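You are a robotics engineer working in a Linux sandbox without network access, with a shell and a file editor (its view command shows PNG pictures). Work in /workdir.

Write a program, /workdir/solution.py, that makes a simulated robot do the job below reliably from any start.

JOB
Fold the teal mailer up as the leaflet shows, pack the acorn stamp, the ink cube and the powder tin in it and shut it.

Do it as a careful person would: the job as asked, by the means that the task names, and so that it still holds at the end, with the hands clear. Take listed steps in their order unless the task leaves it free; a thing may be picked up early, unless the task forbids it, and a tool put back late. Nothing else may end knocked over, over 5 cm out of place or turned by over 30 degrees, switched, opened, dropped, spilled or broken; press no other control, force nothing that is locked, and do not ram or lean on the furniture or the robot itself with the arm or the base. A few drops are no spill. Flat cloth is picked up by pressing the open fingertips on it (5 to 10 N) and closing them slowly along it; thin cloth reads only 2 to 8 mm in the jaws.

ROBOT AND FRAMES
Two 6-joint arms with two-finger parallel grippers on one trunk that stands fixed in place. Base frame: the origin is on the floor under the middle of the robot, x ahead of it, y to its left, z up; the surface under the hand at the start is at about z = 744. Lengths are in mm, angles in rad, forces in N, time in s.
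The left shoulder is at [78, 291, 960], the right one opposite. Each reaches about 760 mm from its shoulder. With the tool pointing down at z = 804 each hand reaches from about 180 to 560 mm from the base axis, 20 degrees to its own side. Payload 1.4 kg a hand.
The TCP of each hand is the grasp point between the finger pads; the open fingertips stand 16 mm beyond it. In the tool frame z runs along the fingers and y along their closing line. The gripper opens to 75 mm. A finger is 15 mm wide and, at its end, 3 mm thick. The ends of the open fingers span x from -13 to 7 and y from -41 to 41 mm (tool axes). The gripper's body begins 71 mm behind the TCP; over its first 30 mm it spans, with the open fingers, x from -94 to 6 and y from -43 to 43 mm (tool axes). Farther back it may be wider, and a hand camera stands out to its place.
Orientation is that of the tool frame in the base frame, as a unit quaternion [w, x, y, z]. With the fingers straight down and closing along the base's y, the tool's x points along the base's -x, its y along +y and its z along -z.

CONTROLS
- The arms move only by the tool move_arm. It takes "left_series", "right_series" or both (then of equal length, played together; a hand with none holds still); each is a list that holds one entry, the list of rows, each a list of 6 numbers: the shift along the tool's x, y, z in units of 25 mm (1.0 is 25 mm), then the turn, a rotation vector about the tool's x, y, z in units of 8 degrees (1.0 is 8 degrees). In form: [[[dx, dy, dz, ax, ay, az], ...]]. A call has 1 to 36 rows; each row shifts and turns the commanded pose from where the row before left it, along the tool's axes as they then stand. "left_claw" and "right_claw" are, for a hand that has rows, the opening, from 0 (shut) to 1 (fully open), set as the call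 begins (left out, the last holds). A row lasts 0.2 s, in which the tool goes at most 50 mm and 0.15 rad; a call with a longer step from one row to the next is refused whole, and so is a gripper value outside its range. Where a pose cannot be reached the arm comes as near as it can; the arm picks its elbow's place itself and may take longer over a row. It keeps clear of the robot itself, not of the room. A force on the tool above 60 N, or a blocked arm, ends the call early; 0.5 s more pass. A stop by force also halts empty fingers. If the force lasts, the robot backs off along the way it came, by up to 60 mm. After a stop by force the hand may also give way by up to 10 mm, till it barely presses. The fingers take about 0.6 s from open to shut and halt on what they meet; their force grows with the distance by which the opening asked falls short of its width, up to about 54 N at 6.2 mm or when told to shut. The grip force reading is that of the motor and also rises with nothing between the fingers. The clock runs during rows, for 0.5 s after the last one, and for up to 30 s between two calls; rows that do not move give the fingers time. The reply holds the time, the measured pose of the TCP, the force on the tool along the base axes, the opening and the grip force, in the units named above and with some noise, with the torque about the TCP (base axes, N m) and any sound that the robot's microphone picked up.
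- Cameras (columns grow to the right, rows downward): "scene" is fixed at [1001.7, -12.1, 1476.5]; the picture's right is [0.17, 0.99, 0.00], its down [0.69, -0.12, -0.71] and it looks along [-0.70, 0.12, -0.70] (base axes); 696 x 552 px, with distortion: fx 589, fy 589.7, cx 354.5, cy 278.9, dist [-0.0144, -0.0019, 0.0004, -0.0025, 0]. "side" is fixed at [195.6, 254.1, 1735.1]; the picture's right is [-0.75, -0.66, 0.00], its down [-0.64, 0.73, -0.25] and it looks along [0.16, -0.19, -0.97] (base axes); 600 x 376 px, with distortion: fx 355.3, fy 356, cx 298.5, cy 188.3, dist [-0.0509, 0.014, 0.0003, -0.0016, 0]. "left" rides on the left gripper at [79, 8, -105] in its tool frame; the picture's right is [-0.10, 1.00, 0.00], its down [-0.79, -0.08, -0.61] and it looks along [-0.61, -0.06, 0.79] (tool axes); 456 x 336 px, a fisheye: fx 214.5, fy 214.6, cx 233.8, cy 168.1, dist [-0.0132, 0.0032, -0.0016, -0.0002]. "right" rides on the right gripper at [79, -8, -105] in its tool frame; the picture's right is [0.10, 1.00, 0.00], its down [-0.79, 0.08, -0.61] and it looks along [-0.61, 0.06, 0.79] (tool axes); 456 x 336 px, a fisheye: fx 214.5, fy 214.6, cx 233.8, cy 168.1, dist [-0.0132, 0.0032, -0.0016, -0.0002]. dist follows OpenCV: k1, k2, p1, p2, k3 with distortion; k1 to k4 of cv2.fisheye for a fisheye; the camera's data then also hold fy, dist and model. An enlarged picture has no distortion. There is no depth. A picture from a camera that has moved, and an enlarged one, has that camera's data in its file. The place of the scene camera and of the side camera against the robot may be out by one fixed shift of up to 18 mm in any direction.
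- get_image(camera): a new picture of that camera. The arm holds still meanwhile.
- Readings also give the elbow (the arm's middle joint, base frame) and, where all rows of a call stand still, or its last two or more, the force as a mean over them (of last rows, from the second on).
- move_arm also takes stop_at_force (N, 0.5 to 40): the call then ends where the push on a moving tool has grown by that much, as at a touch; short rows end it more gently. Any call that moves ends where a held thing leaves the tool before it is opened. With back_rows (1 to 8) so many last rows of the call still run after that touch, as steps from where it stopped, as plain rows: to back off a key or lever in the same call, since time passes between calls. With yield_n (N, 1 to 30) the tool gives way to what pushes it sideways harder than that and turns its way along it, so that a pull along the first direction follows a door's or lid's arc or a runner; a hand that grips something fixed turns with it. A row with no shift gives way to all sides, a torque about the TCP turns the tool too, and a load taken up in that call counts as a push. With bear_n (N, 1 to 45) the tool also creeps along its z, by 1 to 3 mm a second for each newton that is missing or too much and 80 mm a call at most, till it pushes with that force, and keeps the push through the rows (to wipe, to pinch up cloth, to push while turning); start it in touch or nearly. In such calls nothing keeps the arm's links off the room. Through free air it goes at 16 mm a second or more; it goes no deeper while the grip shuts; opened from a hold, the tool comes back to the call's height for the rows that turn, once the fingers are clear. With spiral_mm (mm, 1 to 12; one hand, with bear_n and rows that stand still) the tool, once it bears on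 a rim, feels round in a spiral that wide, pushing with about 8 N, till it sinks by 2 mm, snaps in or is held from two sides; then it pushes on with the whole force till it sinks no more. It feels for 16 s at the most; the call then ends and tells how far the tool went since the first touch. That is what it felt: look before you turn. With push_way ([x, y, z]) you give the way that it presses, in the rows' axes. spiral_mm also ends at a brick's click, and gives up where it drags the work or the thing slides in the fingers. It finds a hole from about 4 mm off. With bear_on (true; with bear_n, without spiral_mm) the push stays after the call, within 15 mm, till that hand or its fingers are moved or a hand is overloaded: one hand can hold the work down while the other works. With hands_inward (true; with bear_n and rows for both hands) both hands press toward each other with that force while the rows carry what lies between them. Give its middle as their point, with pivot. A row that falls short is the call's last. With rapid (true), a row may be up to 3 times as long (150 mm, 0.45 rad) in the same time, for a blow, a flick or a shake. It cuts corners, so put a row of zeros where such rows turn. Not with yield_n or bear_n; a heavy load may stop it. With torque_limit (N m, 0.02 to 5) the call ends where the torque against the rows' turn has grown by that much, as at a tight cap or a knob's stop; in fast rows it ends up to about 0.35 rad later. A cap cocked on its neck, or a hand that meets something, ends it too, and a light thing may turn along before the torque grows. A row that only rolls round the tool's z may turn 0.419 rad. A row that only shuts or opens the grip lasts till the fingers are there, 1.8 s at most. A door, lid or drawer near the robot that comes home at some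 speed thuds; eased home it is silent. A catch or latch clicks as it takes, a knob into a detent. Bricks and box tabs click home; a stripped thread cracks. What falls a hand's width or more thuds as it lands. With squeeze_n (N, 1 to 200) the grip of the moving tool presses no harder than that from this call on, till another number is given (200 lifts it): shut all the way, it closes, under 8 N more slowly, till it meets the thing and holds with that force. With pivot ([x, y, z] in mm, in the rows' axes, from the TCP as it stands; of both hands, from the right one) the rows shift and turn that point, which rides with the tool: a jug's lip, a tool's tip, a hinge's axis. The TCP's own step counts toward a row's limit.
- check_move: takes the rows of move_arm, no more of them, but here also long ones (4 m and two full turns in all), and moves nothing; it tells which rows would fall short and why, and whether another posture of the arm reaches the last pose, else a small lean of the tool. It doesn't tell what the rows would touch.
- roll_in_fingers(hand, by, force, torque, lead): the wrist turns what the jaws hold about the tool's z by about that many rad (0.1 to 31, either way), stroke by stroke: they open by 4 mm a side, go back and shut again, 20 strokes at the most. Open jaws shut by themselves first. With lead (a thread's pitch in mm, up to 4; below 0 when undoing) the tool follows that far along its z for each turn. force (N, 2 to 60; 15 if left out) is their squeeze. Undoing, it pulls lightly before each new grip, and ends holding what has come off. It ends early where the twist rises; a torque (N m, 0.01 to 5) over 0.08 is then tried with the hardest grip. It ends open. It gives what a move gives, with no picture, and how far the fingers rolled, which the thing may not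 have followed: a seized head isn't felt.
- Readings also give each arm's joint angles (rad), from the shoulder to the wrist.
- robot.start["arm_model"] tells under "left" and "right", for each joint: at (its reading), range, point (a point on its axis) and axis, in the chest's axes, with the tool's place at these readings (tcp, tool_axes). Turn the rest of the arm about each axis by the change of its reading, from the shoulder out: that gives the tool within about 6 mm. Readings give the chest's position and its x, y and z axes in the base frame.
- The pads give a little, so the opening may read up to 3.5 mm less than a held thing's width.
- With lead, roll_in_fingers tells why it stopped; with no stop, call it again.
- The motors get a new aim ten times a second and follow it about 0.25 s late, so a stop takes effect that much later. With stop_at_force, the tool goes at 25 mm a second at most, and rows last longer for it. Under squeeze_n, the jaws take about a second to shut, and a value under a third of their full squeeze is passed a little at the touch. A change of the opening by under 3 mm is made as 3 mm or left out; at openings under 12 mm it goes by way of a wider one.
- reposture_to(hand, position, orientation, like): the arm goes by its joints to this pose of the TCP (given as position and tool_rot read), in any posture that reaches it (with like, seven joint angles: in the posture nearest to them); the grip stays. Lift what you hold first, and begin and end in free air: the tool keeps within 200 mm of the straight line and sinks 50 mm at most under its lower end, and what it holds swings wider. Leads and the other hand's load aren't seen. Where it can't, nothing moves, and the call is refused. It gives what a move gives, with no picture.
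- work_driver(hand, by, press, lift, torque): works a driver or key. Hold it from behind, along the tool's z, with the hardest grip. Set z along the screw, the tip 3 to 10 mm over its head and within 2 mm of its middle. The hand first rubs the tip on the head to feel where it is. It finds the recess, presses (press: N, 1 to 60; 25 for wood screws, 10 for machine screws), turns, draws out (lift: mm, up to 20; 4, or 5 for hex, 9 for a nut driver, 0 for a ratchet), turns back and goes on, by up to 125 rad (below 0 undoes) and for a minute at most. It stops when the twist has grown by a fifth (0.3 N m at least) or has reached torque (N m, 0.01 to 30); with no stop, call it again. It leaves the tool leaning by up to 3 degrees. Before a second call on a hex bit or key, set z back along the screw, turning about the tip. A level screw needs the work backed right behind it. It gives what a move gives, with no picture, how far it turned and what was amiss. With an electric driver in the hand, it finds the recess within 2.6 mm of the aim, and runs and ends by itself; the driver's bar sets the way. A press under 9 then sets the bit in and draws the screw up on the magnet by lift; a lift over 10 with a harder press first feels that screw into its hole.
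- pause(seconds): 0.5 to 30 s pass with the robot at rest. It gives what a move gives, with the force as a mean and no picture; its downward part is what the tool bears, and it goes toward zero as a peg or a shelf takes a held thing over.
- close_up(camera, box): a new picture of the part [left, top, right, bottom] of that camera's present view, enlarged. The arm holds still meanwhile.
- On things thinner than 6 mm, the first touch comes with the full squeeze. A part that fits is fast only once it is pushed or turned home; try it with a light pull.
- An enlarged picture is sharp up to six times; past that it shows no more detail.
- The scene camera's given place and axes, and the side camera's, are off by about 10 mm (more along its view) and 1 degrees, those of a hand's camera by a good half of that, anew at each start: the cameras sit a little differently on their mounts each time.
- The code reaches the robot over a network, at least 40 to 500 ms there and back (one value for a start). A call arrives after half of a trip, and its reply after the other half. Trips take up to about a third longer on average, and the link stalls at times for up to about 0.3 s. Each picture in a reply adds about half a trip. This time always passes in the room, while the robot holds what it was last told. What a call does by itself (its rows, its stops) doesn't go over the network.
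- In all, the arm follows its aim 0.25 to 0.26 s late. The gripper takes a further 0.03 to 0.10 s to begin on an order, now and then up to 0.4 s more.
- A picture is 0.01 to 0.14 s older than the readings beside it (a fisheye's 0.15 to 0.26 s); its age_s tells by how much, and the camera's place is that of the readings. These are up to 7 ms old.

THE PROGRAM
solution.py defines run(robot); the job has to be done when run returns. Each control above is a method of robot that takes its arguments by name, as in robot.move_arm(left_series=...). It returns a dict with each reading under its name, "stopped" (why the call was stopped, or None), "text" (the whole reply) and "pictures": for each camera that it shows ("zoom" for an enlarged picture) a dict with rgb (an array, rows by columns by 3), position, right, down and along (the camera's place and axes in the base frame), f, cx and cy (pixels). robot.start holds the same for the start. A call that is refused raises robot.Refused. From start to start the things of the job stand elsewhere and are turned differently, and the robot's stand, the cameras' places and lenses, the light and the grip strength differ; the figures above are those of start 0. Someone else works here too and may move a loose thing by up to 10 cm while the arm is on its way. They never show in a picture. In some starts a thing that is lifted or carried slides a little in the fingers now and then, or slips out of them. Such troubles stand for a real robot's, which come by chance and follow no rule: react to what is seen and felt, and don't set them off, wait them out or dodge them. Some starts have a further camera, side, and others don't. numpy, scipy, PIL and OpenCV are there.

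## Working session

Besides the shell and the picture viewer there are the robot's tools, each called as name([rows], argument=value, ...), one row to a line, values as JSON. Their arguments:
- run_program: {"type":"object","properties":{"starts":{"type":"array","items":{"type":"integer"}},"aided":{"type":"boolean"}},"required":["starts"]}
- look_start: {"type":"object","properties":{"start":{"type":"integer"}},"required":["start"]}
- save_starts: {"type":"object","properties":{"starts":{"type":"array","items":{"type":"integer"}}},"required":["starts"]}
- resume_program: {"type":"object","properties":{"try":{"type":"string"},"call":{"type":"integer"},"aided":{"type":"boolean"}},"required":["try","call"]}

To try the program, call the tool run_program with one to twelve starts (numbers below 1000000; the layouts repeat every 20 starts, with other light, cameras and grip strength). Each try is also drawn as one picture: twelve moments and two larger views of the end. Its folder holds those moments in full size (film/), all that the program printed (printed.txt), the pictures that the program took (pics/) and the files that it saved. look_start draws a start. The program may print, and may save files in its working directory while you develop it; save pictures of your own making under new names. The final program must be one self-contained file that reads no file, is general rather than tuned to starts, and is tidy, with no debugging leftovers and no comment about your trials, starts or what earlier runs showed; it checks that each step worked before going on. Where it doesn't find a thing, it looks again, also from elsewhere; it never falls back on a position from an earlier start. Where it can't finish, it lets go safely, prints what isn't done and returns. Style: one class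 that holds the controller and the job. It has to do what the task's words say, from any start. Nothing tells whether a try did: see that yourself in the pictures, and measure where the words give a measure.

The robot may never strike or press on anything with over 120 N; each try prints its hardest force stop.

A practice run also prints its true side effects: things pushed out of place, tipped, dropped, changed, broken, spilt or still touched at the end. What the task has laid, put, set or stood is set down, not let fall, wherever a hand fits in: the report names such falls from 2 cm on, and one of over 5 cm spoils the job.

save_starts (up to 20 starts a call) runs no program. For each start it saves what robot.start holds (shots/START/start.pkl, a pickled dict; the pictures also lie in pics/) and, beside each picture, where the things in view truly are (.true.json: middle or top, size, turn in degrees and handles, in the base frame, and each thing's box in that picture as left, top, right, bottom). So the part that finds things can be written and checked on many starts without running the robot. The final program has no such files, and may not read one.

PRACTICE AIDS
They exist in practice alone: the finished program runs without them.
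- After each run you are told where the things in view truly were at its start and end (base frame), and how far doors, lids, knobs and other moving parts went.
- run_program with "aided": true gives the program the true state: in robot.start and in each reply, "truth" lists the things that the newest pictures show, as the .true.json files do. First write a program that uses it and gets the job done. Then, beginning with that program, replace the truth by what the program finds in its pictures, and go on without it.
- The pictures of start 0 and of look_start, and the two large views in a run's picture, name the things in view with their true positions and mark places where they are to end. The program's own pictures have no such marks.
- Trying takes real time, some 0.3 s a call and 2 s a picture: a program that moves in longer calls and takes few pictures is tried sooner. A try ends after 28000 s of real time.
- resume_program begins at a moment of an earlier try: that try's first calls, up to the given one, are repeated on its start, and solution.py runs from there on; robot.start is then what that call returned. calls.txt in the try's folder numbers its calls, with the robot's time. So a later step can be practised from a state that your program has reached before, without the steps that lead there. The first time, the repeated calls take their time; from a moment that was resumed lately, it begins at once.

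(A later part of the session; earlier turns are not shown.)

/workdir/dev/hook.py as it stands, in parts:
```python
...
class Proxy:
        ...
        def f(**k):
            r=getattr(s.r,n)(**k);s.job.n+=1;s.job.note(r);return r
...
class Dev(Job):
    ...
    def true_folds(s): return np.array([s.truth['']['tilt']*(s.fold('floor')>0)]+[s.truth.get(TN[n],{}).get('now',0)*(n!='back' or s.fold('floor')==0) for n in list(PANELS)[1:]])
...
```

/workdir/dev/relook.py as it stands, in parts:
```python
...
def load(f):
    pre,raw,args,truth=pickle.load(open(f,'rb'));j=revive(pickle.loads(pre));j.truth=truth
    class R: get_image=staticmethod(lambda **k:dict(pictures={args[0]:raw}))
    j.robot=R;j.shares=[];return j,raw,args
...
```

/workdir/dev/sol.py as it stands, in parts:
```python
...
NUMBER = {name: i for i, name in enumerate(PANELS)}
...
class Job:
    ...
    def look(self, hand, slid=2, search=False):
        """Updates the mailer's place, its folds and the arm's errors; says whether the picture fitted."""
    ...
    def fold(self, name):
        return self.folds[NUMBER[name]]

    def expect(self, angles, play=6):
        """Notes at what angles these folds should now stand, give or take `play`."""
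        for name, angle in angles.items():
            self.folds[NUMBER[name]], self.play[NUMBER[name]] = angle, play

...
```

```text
truly, at the end (base frame, mm): teal mailer middle [379.0, 102.0, 734.0], turned -87.0 degrees; acorn stamp middle [380.0, 63.0, 746.0], turned -87.0 degrees; ink cube middle [377.0, 110.0, 745.0], turned -176.0 degrees; powder tin middle [375.0, 156.0, 745.0], turned -149.0 degrees; stamp set parts board middle [299.0, -135.0, 736.0], turned -167.0 degrees; teal mailer left wall top middle [375.0, 195.0, 792.0], turned to 94.3 degrees (shut 90.0, open 0.0); teal mailer left front ear middle [344.0, 193.0, 762.0], turned to 89.5 degrees (shut 90.0, open 0.0); teal mailer left outer wall middle [375.0, 198.0, 763.0], turned to 89.6 degrees (shut 90.0, open 0.0); teal mailer left lid wing middle [376.0, 187.0, 769.0], turned to 88.2 degrees (shut 90.0, open 0.0); teal mailer left inner wall middle [375.0, 191.0, 763.0], turned to 85.7 degrees (shut 90.0, open 0.0); teal mailer left back ear middle [404.0, 196.0, 761.0], turned to 89.5 degrees (shut 90.0, open 0.0); teal mailer lid middle [380.0, 102.0, 790.0], turned to 91.4 degrees (shut 90.0, open 0.0); teal mailer right wall top middle [384.0, 10.0, 792.0], turned to 93.9 degrees (shut 90.0, open 0.0); teal mailer front wall middle [325.0, 100.0, 763.0], turned to 89.3 degrees (shut 90.0, open 0.0); teal mailer tuck flap middle [328.0, 100.0, 762.0], turned to 88.1 degrees (shut 90.0, open 0.0); teal mailer right front ear middle [353.0, 8.0, 762.0], turned to 89.5 degrees (shut 90.0, open 0.0)
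truly, parts that move: teal mailer right outer wall turns from 90 (shut) to 0 (open) degrees: -0 at the start, -0 to 90.4 on the way, 89.6 at the end; teal mailer right back ear turns from 90 (shut) to 0 (open) degrees: 0 at the start, -77.6 to 169 on the way, 89.5 at the end; teal mailer right wall top turns from 90 (shut) to 0 (open) degrees: 0 at the start, 0 to 140.2 on the way, 93.9 at the end; teal mailer back wall turns from 90 (shut) to 0 (open) degrees: -0 at the start, -0 to 160.9 on the way, 91.1 at the end; teal mailer right inner wall turns from 90 (shut) to 0 (open) degrees: 0 at the start, 0 to 107.9 on the way, 86.2 at the end; teal mailer right front ear turns from 90 (shut) to 0 (open) degrees: -0 at the start, -69.8 to 170.5 on the way, 89.5 at the end; teal mailer right lid wing turns from 90 (shut) to 0 (open) degrees: 0 at the start, 0 to 172 on the way, 88 at the end; teal mailer front wall turns from 90 (shut) to 0 (open) degrees: 0 at the start, 0 to 158.7 on the way, 89.3 at the end

start 188: the program ran to its end; ended at 821 s after 470 calls; force stops 0; side effects: none; picture: runs/096_start188/film.png
truly, at the start (base frame, mm): teal mailer middle [457.0, 217.0, 748.0], turned -88.0 degrees; acorn stamp middle [484.0, -133.0, 764.0], turned -102.0 degrees; teal mailer inside top [461.0, 217.0, 749.0], turned -88.0 degrees; ink cube middle [417.0, -115.0, 764.0], turned -116.0 degrees; powder tin middle [354.0, -86.0, 764.0], turned -98.0 degrees; stamp set parts board middle [418.0, -111.0, 750.0], turned -108.0 degrees; teal mailer front wall middle [374.0, 214.0, 748.0], turned to 0.0 degrees (shut 90.0, open 0.0); teal mailer right inner wall middle [462.0, 28.0, 748.0], turned to 0.0 degrees (shut 90.0, open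 0.0); teal mailer left front ear middle [372.0, 330.0, 748.0], turned to -0.0 degrees (shut 90.0, open 0.0); teal mailer right front ear middle [378.0, 98.0, 748.0], turned to -0.0 degrees (shut 90.0, open 0.0); teal mailer right wall top middle [461.0, 59.0, 748.0], turned to 0.0 degrees (shut 90.0, open 0.0); teal mailer left outer wall middle [453.0, 342.0, 748.0], turned to -0.0 degrees (shut 90.0, open 0.0); teal mailer right outer wall middle [460.0, 92.0, 748.0], turned to -0.0 degrees (shut 90.0, open 0.0); teal mailer left wall top middle [452.0, 374.0, 748.0], turned to 0.0 degrees (shut 90.0, open 0.0); teal mailer back wall middle [540.0, 219.0, 748.0], turned to -0.0 degrees (shut 90.0, open 0.0); teal mailer left inner wall middle [451.0, 406.0, 748.0], turned to 0.0 degrees (shut 90.0, open 0.0)
truly, at the end (base frame, mm): teal mailer middle [371.0, 157.0, 748.0], turned -92.0 degrees; acorn stamp middle [370.0, 209.0, 759.0], turned -1.0 degrees; teal mailer inside top [375.0, 157.0, 749.0], turned -92.0 degrees; ink cube middle [368.0, 162.0, 758.0], turned -92.0 degrees; powder tin middle [368.0, 111.0, 759.0], turned -46.0 degrees; teal mailer left wall top middle [373.0, 250.0, 805.0], turned to 93.9 degrees (shut 90.0, open 0.0); teal mailer left front ear middle [343.0, 251.0, 776.0], turned to 89.5 degrees (shut 90.0, open 0.0); teal mailer left outer wall middle [373.0, 253.0, 777.0], turned to 89.6 degrees (shut 90.0, open 0.0); teal mailer left lid wing middle [374.0, 242.0, 782.0], turned to 88.2 degrees (shut 90.0, open 0.0); teal mailer left inner wall middle [373.0, 246.0, 777.0], turned to 86.1 degrees (shut 90.0, open 0.0); teal mailer left back ear middle [403.0, 249.0, 775.0], turned to 89.5 degrees (shut 90.0, open 0.0); stamp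 set parts board middle [419.0, -111.0, 750.0], turned -108.0 degrees; teal mailer lid middle [371.0, 157.0, 803.0], turned to 91.5 degrees (shut 90.0, open 0.0); teal mailer front wall middle [316.0, 159.0, 776.0], turned to 89.3 degrees (shut 90.0, open 0.0); teal mailer tuck flap middle [319.0, 159.0, 775.0], turned to 88.0 degrees (shut 90.0, open 0.0); teal mailer back wall middle [424.0, 155.0, 777.0], turned to 91.0 degrees (shut 90.0, open 0.0)
truly, parts that move: teal mailer front wall turns from 90 (shut) to 0 (open) degrees: 0 at the start, 0 to 161.3 on the way, 89.3 at the end; teal mailer right inner wall turns from 90 (shut) to 0 (open) degrees: 0 at the start, -0.4 to 109 on the way, 85.2 at the end; teal mailer left front ear turns from 90 (shut) to 0 (open) degrees: -0 at the start, -78 to 169.2 on the way, 89.5 at the end; teal mailer right front ear turns from 90 (shut) to 0 (open) degrees: -0 at the start, -78 to 169.1 on the way, 89.5 at the end; teal mailer right wall top turns from 90 (shut) to 0 (open) degrees: 0 at the start, 0 to 154 on the way, 94.8 at the end; teal mailer left outer wall turns from 90 (shut) to 0 (open) degrees: -0 at the start, -0 to 90.4 on the way, 89.6 at the end; teal mailer right outer wall turns from 90 (shut) to 0 (open) degrees: -0 at the start, -0 to 90.4 on the way, 89.6 at the end; teal mailer left wall top turns from 90 (shut) to 0 (open) degrees: 0 at the start, 0 to 154.8 on the way, 93.9 at the end

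start 189: the program ran to its end; ended at 954 s after 512 calls; force stops 0; side effects: none; picture: runs/096_start189/film.png
truly, at the start (base frame, mm): teal mailer middle [414.0, 271.0, 741.0], turned -37.0 degrees; acorn stamp middle [613.0, -116.0, 757.0], turned -112.0 degrees; teal mailer inside top [417.0, 274.0, 742.0], turned -37.0 degrees; ink cube middle [541.0, -82.0, 756.0], turned -126.0 degrees; powder tin middle [474.0, -39.0, 756.0], turned -108.0 degrees; teal mailer left front ear middle [273.0, 275.0, 741.0], turned to -0.0 degrees (shut 90.0, open 0.0); teal mailer front wall middle [365.0, 205.0, 741.0], turned to 0.0 degrees (shut 90.0, open 0.0); teal mailer left outer wall middle [314.0, 346.0, 741.0], turned to -0.0 degrees (shut 90.0, open 0.0); teal mailer left wall top middle [288.0, 366.0, 741.0], turned to 0.0 degrees (shut 90.0, open 0.0); teal mailer left inner wall middle [263.0, 385.0, 741.0], turned to 0.0 degrees (shut 90.0, open 0.0); teal mailer left back ear middle [370.0, 406.0, 741.0], turned to 0.0 degrees (shut 90.0, open 0.0); teal mailer back wall middle [464.0, 338.0, 741.0], turned to -0.0 degrees (shut 90.0, open 0.0); teal mailer right front ear middle [459.0, 136.0, 741.0], turned to -0.0 degrees (shut 90.0, open 0.0); teal mailer right outer wall middle [515.0, 196.0, 741.0], turned to -0.0 degrees (shut 90.0, open 0.0); teal mailer right wall top middle [540.0, 177.0, 741.0], turned to 0.0 degrees (shut 90.0, open 0.0); teal mailer right back ear middle [556.0, 267.0, 741.0], turned to 0.0 degrees (shut 90.0, open 0.0)
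truly, at the end (base frame, mm): teal mailer middle [368.0, 186.0, 741.0], turned -85.0 degrees; acorn stamp middle [369.0, 243.0, 752.0], turned 0.0 degrees; teal mailer inside top [372.0, 186.0, 742.0], turned -85.0 degrees; ink cube middle [367.0, 194.0, 751.0], turned -86.0 degrees; powder tin middle [371.0, 143.0, 751.0], turned -39.0 degrees; teal mailer left wall top middle [361.0, 278.0, 799.0], turned to 83.9 degrees (shut 90.0, open 0.0); teal mailer left front ear middle [330.0, 275.0, 769.0], turned to 89.5 degrees (shut 90.0, open 0.0); teal mailer left outer wall middle [360.0, 281.0, 770.0], turned to 89.5 degrees (shut 90.0, open 0.0); teal mailer left lid wing middle [362.0, 270.0, 775.0], turned to 88.9 degrees (shut 90.0, open 0.0); teal mailer left inner wall middle [361.0, 274.0, 771.0], turned to 95.3 degrees (shut 90.0, open 0.0); teal mailer left back ear middle [390.0, 280.0, 768.0], turned to 89.5 degrees (shut 90.0, open 0.0); teal mailer lid middle [369.0, 186.0, 796.0], turned to 91.5 degrees (shut 90.0, open 0.0); teal mailer front wall middle [314.0, 181.0, 770.0], turned to 89.3 degrees (shut 90.0, open 0.0); teal mailer tuck flap middle [317.0, 181.0, 769.0], turned to 88.0 degrees (shut 90.0, open 0.0); teal mailer back wall middle [422.0, 190.0, 770.0], turned to 91.0 degrees (shut 90.0, open 0.0); teal mailer right wall top middle [376.0, 93.0, 799.0], turned to 86.5 degrees (shut 90.0, open 0.0)
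truly, parts that move: teal mailer left front ear turns from 90 (shut) to 0 (open) degrees: -0 at the start, -69.5 to 170.1 on the way, 89.5 at the end; teal mailer front wall turns from 90 (shut) to 0 (open) degrees: 0 at the start, 0 to 158.7 on the way, 89.3 at the end; teal mailer left outer wall turns from 90 (shut) to 0 (open) degrees: -0 at the start, -0 to 90.4 on the way, 89.5 at the end; teal mailer left wall top turns from 90 (shut) to 0 (open) degrees: 0 at the start, 0 to 140.5 on the way, 83.9 at the end; teal mailer left inner wall turns from 90 (shut) to 0 (open) degrees: 0 at the start, 0 to 109.5 on the way, 95.3 at the end; teal mailer left back ear turns from 90 (shut) to 0 (open) degrees: 0 at the start, -75 to 157.7 on the way, 89.5 at the end; teal mailer back wall turns from 90 (shut) to 0 (open) degrees: -0 at the start, -0 to 160 on the way, 91 at the end; teal mailer right front ear turns from 90 (shut) to 0 (open) degrees: -0 at the start, -69.5 to 169.8 on the way, 89.5 at the end

start 191: the program ran to its end; ended at 905 s after 469 calls; force stops 0; side effects: none; picture: runs/096_start191/film.png
truly, at the start (base frame, mm): teal mailer middle [501.0, 138.0, 737.0], turned -60.0 degrees; acorn stamp middle [486.0, -150.0, 754.0], turned -37.0 degrees; teal mailer inside top [505.0, 140.0, 739.0], turned -60.0 degrees; ink cube middle [439.0, -206.0, 753.0], turned -51.0 degrees; powder tin middle [383.0, -255.0, 753.0], turned -33.0 degrees; stamp set parts board middle [436.0, -204.0, 740.0], turned -43.0 degrees; teal mailer front wall middle [429.0, 97.0, 737.0], turned to 0.0 degrees (shut 90.0, open 0.0); teal mailer left front ear middle [373.0, 199.0, 737.0], turned to -0.0 degrees (shut 90.0, open 0.0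); teal mailer left outer wall middle [440.0, 247.0, 737.0], turned to -0.0 degrees (shut 90.0, open 0.0); teal mailer right front ear middle [488.0, -3.0, 737.0], turned to -0.0 degrees (shut 90.0, open 0.0); teal mailer left wall top middle [424.0, 275.0, 737.0], turned to 0.0 degrees (shut 90.0, open 0.0); teal mailer left inner wall middle [408.0, 303.0, 737.0], turned to 0.0 degrees (shut 90.0, open 0.0); teal mailer right outer wall middle [563.0, 29.0, 737.0], turned to -0.0 degrees (shut 90.0, open 0.0); teal mailer back wall middle [574.0, 179.0, 737.0], turned to -0.0 degrees (shut 90.0, open 0.0); teal mailer left back ear middle [515.0, 279.0, 737.0], turned to 0.0 degrees (shut 90.0, open 0.0); teal mailer right wall top middle [579.0, 1.0, 737.0], turned to 0.0 degrees (shut 90.0, open 0.0)
truly, at the end (base frame, mm): teal mailer middle [381.0, 138.0, 737.0], turned -94.0 degrees; acorn stamp middle [385.0, 196.0, 749.0], turned -4.0 degrees; ink cube middle [383.0, 147.0, 747.0], turned -4.0 degrees; powder tin middle [378.0, 93.0, 748.0], turned 44.0 degrees; teal mailer left wall top middle [388.0, 230.0, 795.0], turned to 94.1 degrees (shut 90.0, open 0.0); teal mailer left front ear middle [357.0, 232.0, 765.0], turned to 89.5 degrees (shut 90.0, open 0.0); teal mailer left outer wall middle [388.0, 234.0, 766.0], turned to 89.6 degrees (shut 90.0, open 0.0); teal mailer left lid wing middle [388.0, 223.0, 772.0], turned to 88.2 degrees (shut 90.0, open 0.0); teal mailer left inner wall middle [388.0, 227.0, 766.0], turned to 85.9 degrees (shut 90.0, open 0.0); stamp set parts board middle [441.0, -202.0, 740.0], turned -43.0 degrees; teal mailer left back ear middle [417.0, 228.0, 764.0], turned to 89.5 degrees (shut 90.0, open 0.0); teal mailer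 lid middle [382.0, 138.0, 793.0], turned to 91.5 degrees (shut 90.0, open 0.0); teal mailer front wall middle [327.0, 142.0, 766.0], turned to 89.3 degrees (shut 90.0, open 0.0); teal mailer tuck flap middle [330.0, 142.0, 765.0], turned to 88.1 degrees (shut 90.0, open 0.0); teal mailer back wall middle [434.0, 134.0, 766.0], turned to 91.1 degrees (shut 90.0, open 0.0); teal mailer right wall top middle [375.0, 45.0, 795.0], turned to 94.6 degrees (shut 90.0, open 0.0)
truly, parts that move: teal mailer front wall turns from 90 (shut) to 0 (open) degrees: 0 at the start, 0 to 160.8 on the way, 89.3 at the end; teal mailer left front ear turns from 90 (shut) to 0 (open) degrees: -0 at the start, -76.7 to 171.4 on the way, 89.5 at the end; teal mailer left outer wall turns from 90 (shut) to 0 (open) degrees: -0 at the start, -0 to 90.4 on the way, 89.6 at the end; teal mailer right front ear turns from 90 (shut) to 0 (open) degrees: -0 at the start, -76.7 to 170.2 on the way, 89.5 at the end; teal mailer left wall top turns from 90 (shut) to 0 (open) degrees: 0 at the start, -0.1 to 153.1 on the way, 94.1 at the end; teal mailer left inner wall turns from 90 (shut) to 0 (open) degrees: 0 at the start, -1 to 111.8 on the way, 85.9 at the end; teal mailer right outer wall turns from 90 (shut) to 0 (open) degrees: -0 at the start, -0 to 90.4 on the way, 89.6 at the end; teal mailer back wall turns from 90 (shut) to 0 (open) degrees: -0 at the start, -0 to 161.2 on the way, 91.1 at the end

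start 195: the program ran to its end; ended at 872 s after 495 calls; force stops 0; side effects: none; picture: runs/096_start195/film.png
truly, at the start (base frame, mm): teal mailer middle [312.0, 124.0, 735.0], turned -78.0 degrees; acorn stamp middle [291.0, -231.0, 752.0], turned 81.0 degrees; teal mailer inside top [316.0, 125.0, 737.0], turned -78.0 degrees; ink cube middle [362.0, -245.0, 751.0], turned 67.0 degrees; powder tin middle [430.0, -270.0, 751.0], turned 85.0 degrees; stamp set parts board middle [361.0, -249.0, 738.0], turned 75.0 degrees; teal mailer right front ear middle [257.0, -6.0, 735.0], turned to -0.0 degrees (shut 90.0, open 0.0); teal mailer right outer wall middle [338.0, 2.0, 735.0], turned to -0.0 degrees (shut 90.0, open 0.0); teal mailer front wall middle [231.0, 107.0, 735.0], turned to 0.0 degrees (shut 90.0, open 0.0); teal mailer right wall top middle [345.0, -29.0, 735.0], turned to 0.0 degrees (shut 90.0, open 0.0); teal mailer right inner wall middle [352.0, -60.0, 735.0], turned to 0.0 degrees (shut 90.0, open 0.0); teal mailer right back ear middle [416.0, 28.0, 735.0], turned to 0.0 degrees (shut 90.0, open 0.0); teal mailer back wall middle [393.0, 142.0, 735.0], turned to -0.0 degrees (shut 90.0, open 0.0); teal mailer left front ear middle [208.0, 221.0, 735.0], turned to -0.0 degrees (shut 90.0, open 0.0); teal mailer left outer wall middle [286.0, 247.0, 735.0], turned to -0.0 degrees (shut 90.0, open 0.0); teal mailer right lid wing middle [496.0, 56.0, 735.0], turned to 0.0 degrees (shut 90.0, open 0.0)
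truly, at the end (base frame, mm): teal mailer middle [347.0, 124.0, 735.0], turned -96.0 degrees; acorn stamp middle [344.0, 78.0, 747.0], turned 85.0 degrees; teal mailer inside top [351.0, 124.0, 737.0], turned -96.0 degrees; ink cube middle [346.0, 129.0, 746.0], turned 174.0 degrees; powder tin middle [354.0, 179.0, 746.0], turned 165.0 degrees; stamp set parts board middle [369.0, -238.0, 738.0], turned 77.0 degrees; teal mailer left wall top middle [356.0, 217.0, 793.0], turned to 93.9 degrees (shut 90.0, open 0.0); teal mailer left front ear middle [326.0, 220.0, 763.0], turned to 89.5 degrees (shut 90.0, open 0.0); teal mailer left outer wall middle [357.0, 220.0, 765.0], turned to 89.6 degrees (shut 90.0, open 0.0); teal mailer left lid wing middle [356.0, 209.0, 770.0], turned to 88.2 degrees (shut 90.0, open 0.0); teal mailer left inner wall middle [356.0, 213.0, 764.0], turned to 86.0 degrees (shut 90.0, open 0.0); teal mailer left back ear middle [386.0, 214.0, 763.0], turned to 89.5 degrees (shut 90.0, open 0.0); teal mailer lid middle [348.0, 124.0, 791.0], turned to 91.4 degrees (shut 90.0, open 0.0); teal mailer front wall middle [293.0, 130.0, 764.0], turned to 89.3 degrees (shut 90.0, open 0.0); teal mailer tuck flap middle [296.0, 129.0, 763.0], turned to 88.1 degrees (shut 90.0, open 0.0); teal mailer back wall middle [400.0, 119.0, 765.0], turned to 91.1 degrees (shut 90.0, open 0.0)
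truly, parts that move: teal mailer right front ear turns from 90 (shut) to 0 (open) degrees: -0 at the start, -75.1 to 168.3 on the way, 89.5 at the end; teal mailer right outer wall turns from 90 (shut) to 0 (open) degrees: -0 at the start, -0 to 90.4 on the way, 89.6 at the end; teal mailer front wall turns from 90 (shut) to 0 (open) degrees: 0 at the start, 0 to 160.4 on the way, 89.3 at the end; teal mailer right wall top turns from 90 (shut) to 0 (open) degrees: 0 at the start, 0 to 137.2 on the way, 91.3 at the end; teal mailer right inner wall turns from 90 (shut) to 0 (open) degrees: 0 at the start, 0 to 108.3 on the way, 88.8 at the end; teal mailer right back ear turns from 90 (shut) to 0 (open) degrees: 0 at the start, -78.5 to 165 on the way, 89.5 at the end; teal mailer back wall turns from 90 (shut) to 0 (open) degrees: -0 at the start, -0 to 161.1 on the way, 91.1 at the end; teal mailer left front ear turns from 90 (shut) to 0 (open) degrees: -0 at the start, -75.1 to 170.1 on the way, 89.5 at the end
```

```bash
cd /workdir; for d in runs/096_*; do echo $d "$(cat $d/printed.txt | head -c 300)"; done; ls runs/096_start185 runs/096_start185/film; ls runs/096_start185/pics | wc -l; grep -v 'move_arm$\|get_image$' runs/096_start185/calls.txt | cut -c1-200 | tr '\n' ';'; ls runs/096_start184/pics | tail -n 60 | grep png | tr '\n' ' '
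```

```text
runs/096_start182 
runs/096_start183 
runs/096_start184 
runs/096_start185 
runs/096_start186 
runs/096_start187 
runs/096_start188 
runs/096_start189 
runs/096_start191 
runs/096_start195 
runs/096_start185:
calls.txt
film
film.png
pics
printed.txt
solution.py

runs/096_start185/film:
00_0s.png
01_37s.png
02_71s.png
03_111s.png
04_173s.png
05_247s.png
06_307s.png
07_426s.png
08_586s.png
09_725s.png
10_848s.png
11_982s.png
180
6 7.5 s close_up;18 26.4 s close_up;145 247.4 s pause;173 295.7 s reposture_to;174 296.6 s reposture_to;321 572.0 s reposture_to;322 572.9 s reposture_to;378 679.6 s reposture_to;379 680.5 s reposture_to;432 774.3 s reposture_to;433 775.1 s reposture_to;542 964.1 s pause;309_left.png 314_right.png 361_right.png 363_right.png 373_right.png 375_right.png 382_right.png 391_right.png 399_right.png 408_right.png 416_right.png 425_right.png 427_right.png 432_left.png 444_right.png 461_left.png 470_left.png 474_left.png 481_right.png 488_right.png 490_left.png 493_left.png 495_left.png 497_left.png 499_left.png 501_left.png 503_left.png 505_left.png 507_left.png 523_right.png 
```

View /workdir/runs/096_start184/film.png

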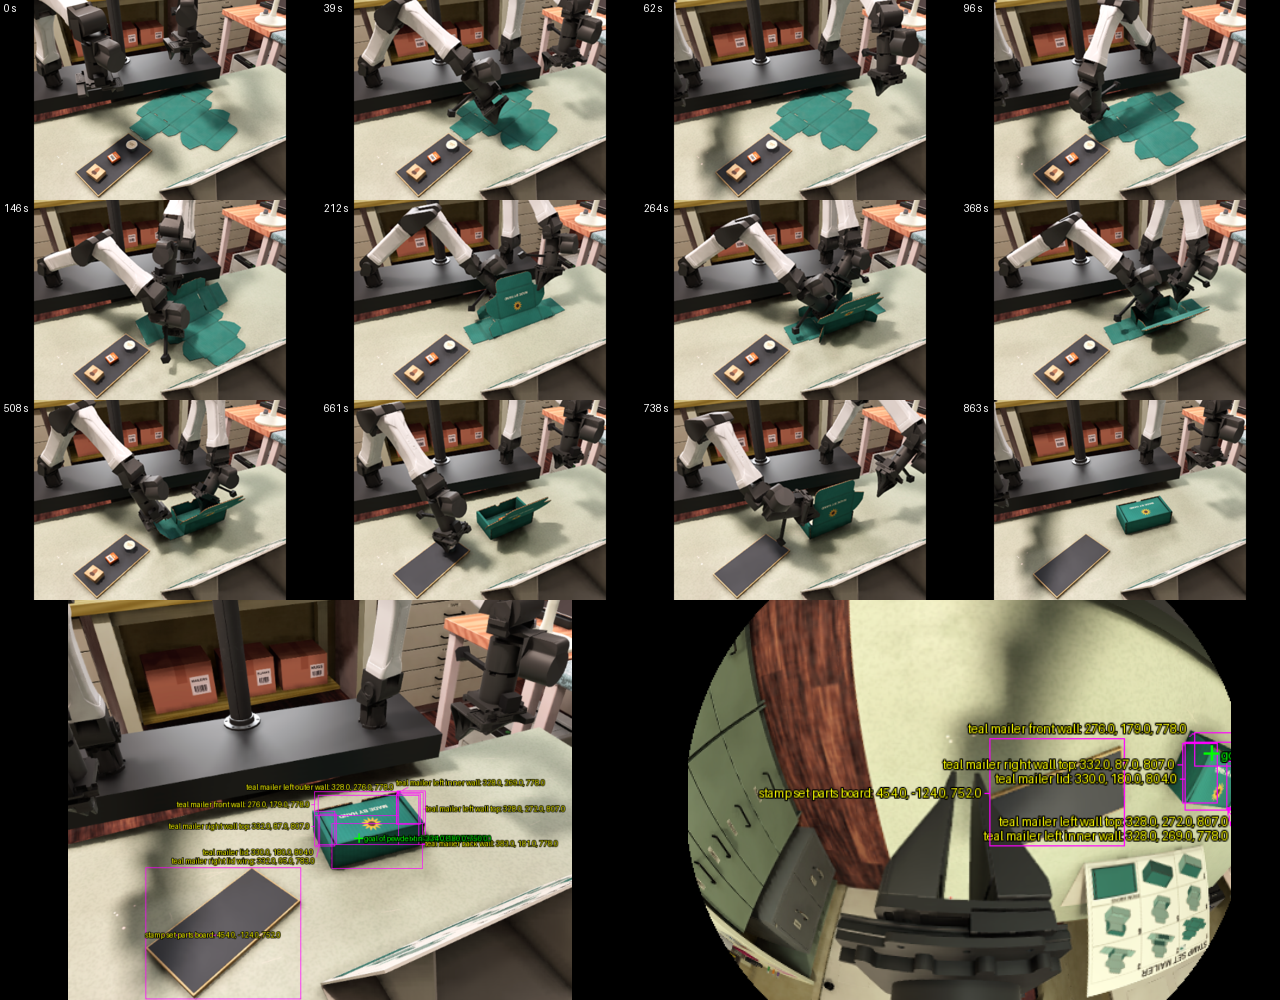

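```bash
cd /workdir && cat dev/mm.py; ls runs/096_start185/pics | grep png | sed 's/.png//;s/_left/L/;s/_right/R/' | tr '\n' ' '; echo; grep get_image runs/096_start185/calls.txt | awk '{printf "%s ",$1}'; echo; sed -n '316,326p;374,382p' runs/096_start185/calls.txt | tr '\n' ';'
```

```text
import sys,glob,cv2,numpy as np,os
# usage: mm.py cols width RUN:pattern[,pattern] ...
cols,W=int(sys.argv[1]),int(sys.argv[2]);ims=[]
for a in sys.argv[3:]:
    r,ps=a.split(':');run=glob.glob(f'/workdir/runs/{r}*')[0]
    for p in ps.split(','):
        for f in sorted(glob.glob(f'{run}/{p}*.png')):
            im=cv2.imread(f);k=min(W/im.shape[1],W*.76/im.shape[0]);im=cv2.resize(im,None,fx=k,fy=k,interpolation=cv2.INTER_AREA if k<1 else cv2.INTER_CUBIC)
            im=(255*(im/255)**.75).astype('u1');o=np.zeros((int(W*.76)+1,W+1,3),'u1');o[:im.shape[0],:im.shape[1]]=im
            cv2.putText(o,r[4:]+' '+os.path.basename(f)[:-4],(3,14),0,.5,(0,0,255),2);ims.append(o)
cols=min(cols,len(ims))
while len(ims)%cols: ims.append(0*ims[0])
cv2.imwrite('/workdir/v/a.png',np.vstack([np.hstack(ims[i:i+cols]) for i in range(0,len(ims),cols)]));print(len(ims))
000L 000R 000_scene 000_side 003L 004L 007_zoom 008L 010L 013L 015L 018L 022_zoom 023R 025R 028R 030R 033R 035R 039R 041R 045L 048L 050L 052L 057L 070L 074R 084R 088R 094L 101L 106L 113L 118L 125L 153R 159R 163L 183R 188L 193L 204L 216L 219R 225L 229L 244R 248L 252R 257R 265R 275L 278R 282L 288L 295L 306L 314L 324L 380L 385R 440R 442R 444R 451R 461R 468R 478R 487R 494R 504R 506R 511L 522R 539L 548L 552L 559R 566R 568L 571L 573L 575L 577L 579L 581L 583L 585L 601R 
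3 4 7 9 11 13 15 19 21 23 25 27 29 32 34 37 39 41 43 46 57 60 68 71 76 82 86 92 96 102 126 131 135 152 157 161 171 182 185 190 194 208 211 215 220 227 236 239 243 248 255 265 272 282 334 339 391 393 395 402 411 418 427 436 443 452 454 459 470 486 495 499 506 512 514 517 519 521 523 525 527 529 531 546 
316 565.6 s move_arm;317 566.9 s move_arm;318 568.8 s move_arm;319 569.7 s move_arm;320 571.2 s move_arm;321 572.0 s reposture_to;322 572.9 s reposture_to;323 574.0 s move_arm;324 580.1 s move_arm;325 581.4 s move_arm;326 583.2 s move_arm;374 674.5 s move_arm;375 676.4 s move_arm;376 677.3 s move_arm;377 678.7 s move_arm;378 679.6 s reposture_to;379 680.5 s reposture_to;380 681.4 s move_arm;381 682.9 s move_arm;382 684.1 s move_arm;
```

```bash
cd /workdir && python dev/mm.py 3 420 096_start185:pics/188_left,pics/193_left,pics/204_left,pics/216_left,pics/229_left 096_start184:pics/432_left; sed -n '157,176p' runs/096_start185/calls.txt | tr '\n' ';'; sed -n '/^== 4/,/^== 5/p' runs/094_start177/out.txt | cut -c1-140
```

```text
6
157 274.7 s get_image;158 276.0 s move_arm;159 278.9 s move_arm;160 280.4 s move_arm;161 280.5 s get_image;162 281.8 s move_arm;163 282.9 s move_arm;164 284.0 s move_arm;165 285.2 s move_arm;166 286.3 s move_arm;167 288.9 s move_arm;168 291.2 s move_arm;169 292.2 s move_arm;170 293.3 s move_arm;171 293.5 s get_image;172 294.8 s move_arm;173 295.7 s reposture_to;174 296.6 s reposture_to;175 297.9 s move_arm;176 299.6 s move_arm;== 4 crease the front wall, from call 158
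 983#159 R 37 32 91 e 1 2 1 F 0 0 1 g0 | 
 983 look29 R 0.94  d 2 1 0 0 tip 1 -2 0
 983#161 R 35 32 19 e -1 2 0 F 0 -1 1 g0 | 
 983#162 R 44 12 -12 e 8 -18 -18 F 1 -1 33 g0 | 
 984#163 L -150 -91 108 e 0 -1 -2 F 0 1 2 g38 GIVE 0 7 | 
 986#164 L -24 -107 73 e 0 -2 -2 F -1 0 2 g38 | 
 987 look30 L 0.88  d 3 0 0 0 tip 0 -2 1
 988#166 L -23 -105 22 e 1 0 -3 F 0 0 1 g38 | 
 989#167 L -23 -32 41 e 1 4 -1 F 0 -6 1 g38 | fw=117
 990#168 L -24 -23 39 e 0 -3 -3 F 0 -5 2 g38 | fw=128
 992 look31 L 0.84  d 5 4 -1 0 tip 3 -5 0
 910#170 L -24 -20 35 e 0 -4 -3 F 0 -6 5 g38 | rfe=-8 fw=139 lfe=-8
 910#171 L -24 -18 32 e 0 -4 -4 F 0 -7 10 g38 | rfe=-15 fw=143 lfe=-15
 910#172 L -25 -17 29 e -1 -4 -4 F 2 -6 12 g38 | rfe=-24 fw=146 lfe=-24
 910#173 L -25 -15 26 e -1 -5 -5 F 0 -5 16 g38 | rfe=-36 fw=149 lfe=-36
 910#174 L -25 -13 22 e -1 -4 -7 F 3 -4 10 g38 | rfe=-60 fw=156 lfe=-60
 910#175 L -26 -12 18 e -2 -4 -8 F 5 -5 13 g38 | rfe=-73 fw=160 lfe=-73
 995#176 L -22 -63 52 e 2 0 -2 F 0 3 -1 g38 | rfe=-35 fw=90 lfe=-35
 996#177 L -23 -85 44 e 1 0 -2 F 0 -2 1 g38 | fw=82
 997#178 L -24 -86 97 e 0 -1 -3 F -2 0 -3 g38 | 
 1003#179 L -171 -52 108 e -1 -2 -2 F 2 -3 0 g38 | 
   rfe=-35 fw=82 rbe=-41 bw=89 lfe=-35 lbe=-41 l=-26 X=366 Y=129 Z=742 yaw=-83
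== 5 fold the right ears, from call 180
```

View /workdir/v/a.png

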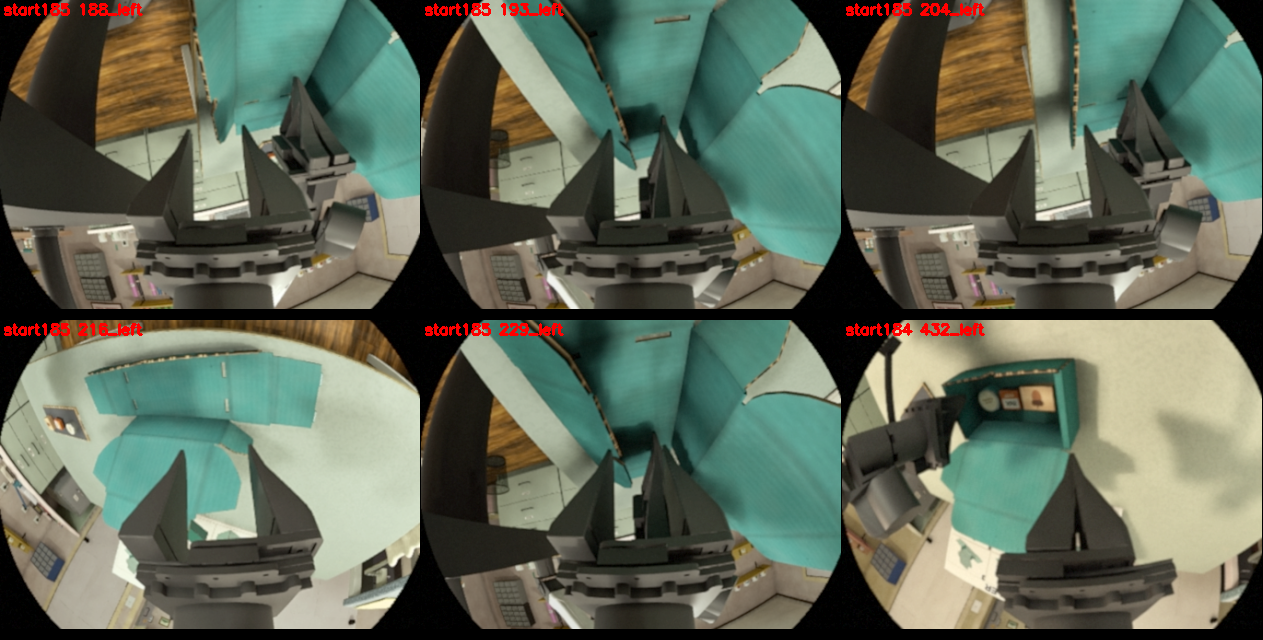

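```bash
cd /workdir && grep -h ' 98[0-9] look.* L' runs/09[24]_*/out.txt | cut -c1-90; for d in runs/092_* runs/094_*; do echo $d $(sed -n '/^== hand over/,$p' $d/out.txt | grep -v look | grep -o ' rlw=[0-9]*' | tr -d '\n' | sed 's/ rlw=/ /g'); done
```

```text
 987 look24 L 0.53  d -7 3 0 1 tip 2 7 0 f=55(44) lbe=-38(-42)
 987 look26 L 0.95  d 0 0 0 0 tip 0 1 0
 987 look26 L 0.92  d -1 -2 0 0 tip -2 1 0 lbe=-38(-43)
 987 look34 L 0.94  d -1 0 0 0 tip 0 1 0 lbe=-38(-42)
 987 look43 L 0.94  d 2 1 0 0 tip 2 -2 0 lbe=-38(-43)
 987 look26 L 0.92  d 1 0 0 0 tip 0 -1 0
 987 look27 L 0.92  d 3 0 -1 0 tip 0 -2 1
 987 look32 L 0.94  d -1 0 0 0 tip 1 1 0 lbe=-38(-42)
 987 look29 L 0.94  d 1 0 0 0 tip 0 -1 0 lbe=-38(-42)
 987 look30 L 0.88  d 3 0 0 0 tip 0 -2 1
 987 look35 L 0.92  d 0 0 0 0 tip 0 0 0 lbe=-38(-43)
 987 look26 L 0.90  d -5 1 0 -1 tip 3 5 0 f=53(48) lbe=-38(-42)
 987 look26 L 0.91  d -1 -1 0 0 tip -1 2 0
 987 look26 L 0.88  d 2 -1 0 0 tip 0 -2 0
runs/092_start160 155 103 88 88
runs/092_start161 157 103 88 89
runs/092_start164 159 103 87 89 89
runs/092_start167 156 103 87 88
runs/092_start169 154 103 88 89
runs/092_start170
runs/092_start174 156 103 88 89
runs/092_start175 153 125 123 103 103
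runs/094_start176 157 103 87 88
runs/094_start177 158 103 88 89
runs/094_start178 158 103 90 89
runs/094_start180 154 103 93 92
runs/094_start181 157 103 88 89
runs/094_start190 156 103 88 88
```

```bash
cd /workdir && for r in 092_start175 094_start180 094_start177; do echo $r; sed -n '/^== hand over/,$p' runs/$r/out.txt | sed -n 2,19p | cut -c1-130; done; python dev/mm.py 3 420 096_start185:pics/559_right,pics/566_right,pics/568_left 096_start184:pics/481_right,pics/488_right,pics/490_left
```

```text
092_start175
 1502#450 L -26 -17 98 e -1 -2 -1 F -1 2 4 g60 | tf=102 X=361
 1502#451 L -27 -15 99 e -2 -2 -1 F 0 2 1 g52 | tf=112
 1503#452 L -29 -9 105 e -4 -1 -1 F 0 -3 3 g45 R 57 19 95 e 0 -3 1 F 2 -1 -1 g5 GIVE 0 7 | l=39 tf=118 X=357
 1504#453 R 58 18 94 e 1 -4 1 F 2 -1 0 g22 GIVE 0 7 | rlw=153
 1505#454 R 136 19 92 e 1 -3 -2 F -1 1 -1 g22 GIVE 0 8 | rlw=125
 1514#455 R 115 -16 102 e 0 -4 1 F 1 1 2 g75 GIVE 1 14 | 
 1544 look73 R 0.64  d 3 1 0 -2 tip 2 1 1 t=114(118) rw=105(125)
 1516#457 R 60 -12 108 e 2 -4 0 F -1 1 3 g75 GIVE 0 9 | 
 1517#458 R 60 -2 113 e 2 -5 -3 F 0 -2 -2 g75 GIVE 0 5 | 
 1518#459 R 77 1 114 e 1 -2 -2 F -1 1 -1 g75 | Ay=0
 1519#460 R 77 -10 108 e 0 -3 0 F 0 0 1 g75 GIVE 0 6 | 
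 1520#461 R 196 33 101 e 1 0 0 F 0 -1 2 g75 GIVE 1 15 | 
 1544 look74 R 0.78  d -1 -2 0 0 tip -2 -1 0 t=114(118) rw=95(124)
 1527#463 R 160 97 90 e 0 -3 0 F 2 -5 0 g0 GIVE 0 7 | 
 1544 look75 L 0.70  d -2 3 0 1 tip 2 3 0 rw=95(124)
 1529#465 R -25 82 37 e 0 -3 2 F 6 -6 2 g0 | 
 1530#466 R -24 55 30 e 1 -3 0 F -4 9 0 g0 | 
 1544 look76 L 0.71  d 0 0 0 0 tip 0 0 0 rw=95(124)
094_start180
 1505#444 L -27 -21 96 e -2 -6 -3 F 0 1 8 g60 | tf=96 X=381 Ay=0
 1505#445 L -27 -18 96 e -2 -5 -4 F -2 -2 0 g51 | tf=106
  STOP 446 stopped in row 2 (left hand): the held thing left the tool; the commanded pose is now the measured one
 1506#449 L -29 -10 104 e -4 -2 -2 F 0 -1 3 g46 R 57 19 93 e 0 -3 -1 F 1 -1 0 g5 | l=43 tf=110 Y=135 yaw=-84 Py=0
 1507#450 R 57 20 91 e 0 -2 -2 F 1 -1 -1 g22 | rlw=154
 1508#451 R 135 23 94 e 0 1 0 F -1 1 -2 g22 | rlw=103 tf=108 Iy=-2
 1517#452 R 115 -13 103 e 0 0 2 F 1 1 2 g75 | 
 1547 look60 R 0.69  d 5 3 -1 -1 tip 3 -4 1 t=113(108)
 1519#454 R 57 -14 102 e -1 0 2 F 0 -1 0 g75 | 
 1520#455 R 57 -7 105 e -1 -3 -4 F -1 0 -3 g75 | 
 1521#456 R 76 -6 106 e 0 -2 -3 F -2 2 -3 g75 | rlw=93 X=383 Y=133
 1522#457 R 77 -14 100 e 0 -1 0 F 0 1 2 g75 | 
 1523#458 R 194 34 101 e -1 0 -1 F 0 0 0 g75 | 
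 1547 look61 R 0.95  d 0 -1 0 1 tip 0 -3 0 rw=88(92)
 1530#460 R 160 99 89 e 0 -1 -1 F -2 8 -1 g0 GIVE 0 11 | 
 1547 look62 L 0.61  d 1 -2 0 -2 tip -2 -1 0 l=48(43) rw=88(92)
 1532#462 R -26 84 35 e -1 -1 0 F 3 -6 2 g0 GIVE 0 17 | Ax=-54
 1533#463 R -26 60 32 e -1 2 2 F -1 8 2 g0 GIVE 0 15 | l=45 tf=106 X=380
094_start177
 1505#455 L -26 -19 96 e -1 -4 -3 F 1 2 3 g60 | tf=100 X=367 yaw=-84 Py=1
 1505#456 L -26 -16 97 e -1 -3 -3 F -1 0 4 g50 | tf=110 Ay=2
 1506#457 L -28 -9 103 e -3 -1 -2 F -1 0 6 g47 R 58 19 92 e 1 -3 -1 F 1 0 0 g5 | l=42 tf=115 X=365 yaw=-86
 1507#458 R 57 21 92 e 0 -1 -2 F 0 -1 -1 g22 | rlw=158
 1508#459 R 136 24 93 e 1 2 0 F 0 -1 -2 g22 | rlw=103
 1517#460 R 116 -11 101 e 1 2 0 F 1 0 1 g75 | 
 1547 look64 R 0.68  d 4 1 0 -2 tip 1 -1 0
 1519#462 R 58 -12 98 e 0 1 -2 F 1 0 3 g75 | 
 1520#463 R 59 -4 104 e 1 -1 -6 F 0 0 1 g75 | 
 1521#464 R 77 -4 105 e 1 -1 -5 F -2 1 -3 g75 | rlw=88 X=367
 1522#465 R 77 -10 101 e 0 2 0 F -1 1 -1 g75 | 
 1523#466 R 196 35 101 e 1 1 0 F 0 -2 1 g75 | Iy=3 Py=3
 1547 look65 R 0.83  d 2 -3 0 0 tip -3 -2 0
 1530#468 R 161 102 89 e 1 2 -1 F 3 -8 0 g0 | 
 1547 look66 L 0.82  d -1 2 0 1 tip 2 1 0
 1532#470 R -24 87 36 e 1 2 1 F 5 -7 2 g0 GIVE 0 11 | Y=125
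 1533#471 R -25 56 30 e 0 -2 0 F -3 8 -2 g0 GIVE 0 10 | 
 1547 look67 L 0.83  d -1 0 0 0 tip 0 1 0
6
```

View /workdir/v/a.png

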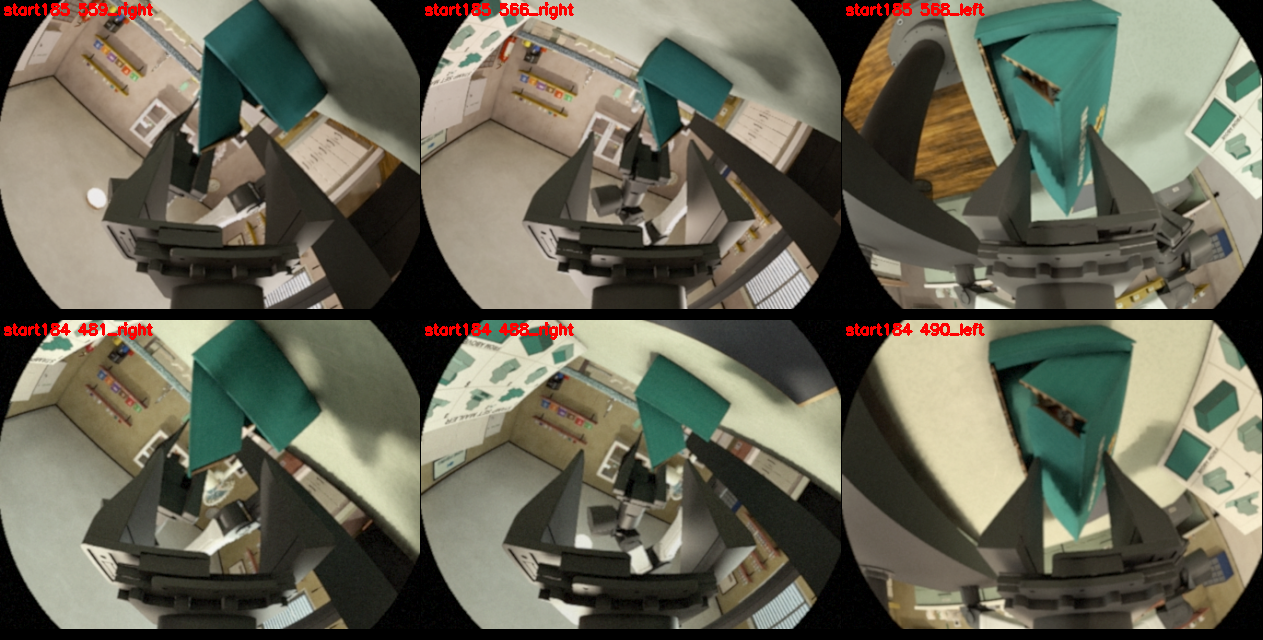

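```bash
cd /workdir && cat dev/relook.py | head -n 30; for d in runs/092_* runs/094_*; do echo $d $(sed -n '/^== hand over/,$p' $d/out.txt | grep -v 'look\|STOP' | head -n 5 | grep -o ' tf=[0-9]*\| l=[0-9]*' | tr -d '\n'); done
```

```text
"""relook.py [-t] [-d] RUN:ids ...   replay saved looks offline; -t true folds as prior; draws v/a.png"""
from hook import *
def load(f):
    pre,raw,args,truth=pickle.load(open(f,'rb'));j=revive(pickle.loads(pre));j.truth=truth
    class R: get_image=staticmethod(lambda **k:dict(pictures={args[0]:raw}))
    j.robot=R;j.shares=[];return j,raw,args
def draw(j,raw,name,tag):
    im=(255*(cv2.resize(raw['rgb'][...,::-1],None,fx=1.5,fy=1.5,interpolation=cv2.INTER_CUBIC)/255)**.7).astype('u1')
    for p,v,o,g in zip(*j.debug):
        if v: cv2.circle(im,tuple(np.clip(p*1.5+.75,-9,9999).astype(int).tolist()),2 if o else 1,[[(255,0,255),(0,255,255)],[(0,0,255),(0,255,0)]][int(o)][int(g)],-1)
    cv2.putText(im,tag,(3,16),0,.6,(0,0,255),2);return im
def sheet(ims,cols=3,f='a'):
    cols=min(cols,len(ims))
    while len(ims)%cols: ims.append(0*ims[0])
    cv2.imwrite(f'/workdir/v/{f}.png',np.vstack([np.hstack(ims[i:i+cols]) for i in range(0,len(ims),cols)]))
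def files(args):
    for a in args:
        if a[0]=='-': continue
        run,_,ids=a.partition(':')
        for f in sorted(glob.glob(f'/workdir/runs/{run}*/look*.pkl')):
            if not ids or int(f[-7:-4]) in eval(f'np.r_[{ids.replace("-",":1+")}]'): yield f
if __name__=='__main__':
    ims=[]
    for f in files(sys.argv[1:]):
        j,raw,(name,spreads,a,k)=load(f);tf=j.true_folds() if j.truth else j.folds
        if '-t' in sys.argv: j.folds=tf.copy()
        if '-r' in sys.argv:
            lock=[n for n in PANELS if any(tf[NUMBER[h+' top']]>80 and (n in('front','back') or h in n and 'wing' not in n) for h in HANDS)]
            j.play=np.array([6.*(abs(tf[i])>3 and n not in lock) for n,i in NUMBER.items()]);j.folds=tf+np.random.randn(len(tf))*j.play*1.3
        t0=time.time();p0=j.tip(name);ok=Job.look(j,name,*a,**k)
runs/092_start160 tf=98 tf=117 l=42
runs/092_start161 tf=98 tf=107 l=43 tf=113
runs/092_start164 tf=100 tf=112 l=41 tf=115
runs/092_start167 tf=97 tf=117 l=42 tf=114
runs/092_start169 tf=98 tf=106 l=42 tf=115
runs/092_start170
runs/092_start174 tf=97 tf=108 l=42 tf=114
runs/092_start175 tf=102 tf=112 l=39 tf=118
runs/094_start176 tf=99 tf=111 l=42 tf=113
runs/094_start177 tf=100 tf=110 l=42 tf=115
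runs/094_start178 tf=95 tf=106 l=41 tf=112
runs/094_start180 tf=96 tf=106 l=43 tf=110
runs/094_start181 tf=99 tf=110 l=41 tf=115
runs/094_start190 tf=99 tf=109 l=41 tf=115
```

```bash
cd /workdir/dev && cat > t_wing.py <<'E'
from relook import *
for d in sorted(glob.glob('/workdir/runs/09[24]_*')):
    t=open(d+'/out.txt').read().partition('== hand over')[2]
    ids=re.findall(r'look(\d+) R',t)[:2];o=[]
    for n,i in enumerate(ids):
        for mean,play in ((105,12),(105,20)):
            j,raw,(name,_,a,k)=load(f'{d}/look{int(i):03d}.pkl');tf=j.true_folds()
            j.expect({'right wing':mean},play);ok=Job.look(j,name,*a,**k)
            o.append('%.0f%s'%(j.fold('right wing'),'' if ok else '!'))
        o.append('(%.0f) t%.0f(%.0f) |'%(tf[NUMBER['right wing']],j.fold('tuck'),tf[NUMBER['tuck']]))
    print(d[-3:],*o)
E
python t_wing.py
```

```text
160 101 101 (103) t114(115) | 88 83 (88) t112(115) |
161 103 103 (103) t114(112) | 91 88 (88) t114(112) |
164 100 100 (103) t113(115) | 88 85 (87) t113(115) |
167 102 102 (103) t112(113) | 87 84 (87) t109(113) |
169 102 102 (103) t113(114) | 89 87 (88) t112(114) |
170
174 101 101 (103) t113(112) | 88 86 (88) t113(112) |
175 108 119 (125) t114(118) | 105 106 (124) t114(118) |
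176 103 103 (103) t113(113) | 89 86 (87) t112(113) |
177 101 101 (103) t114(114) | 87 84 (88) t112(114) |
178 101 101 (103) t114(111) | 90 85 (89) t110(111) |
180 103 103 (103) t114(108) | 90 87 (92) t111(108) |
181 101 101 (103) t113(114) | 89 84 (88) t112(114) |
190 101 101 (103) t114(114) | 87 84 (88) t113(113) |
```

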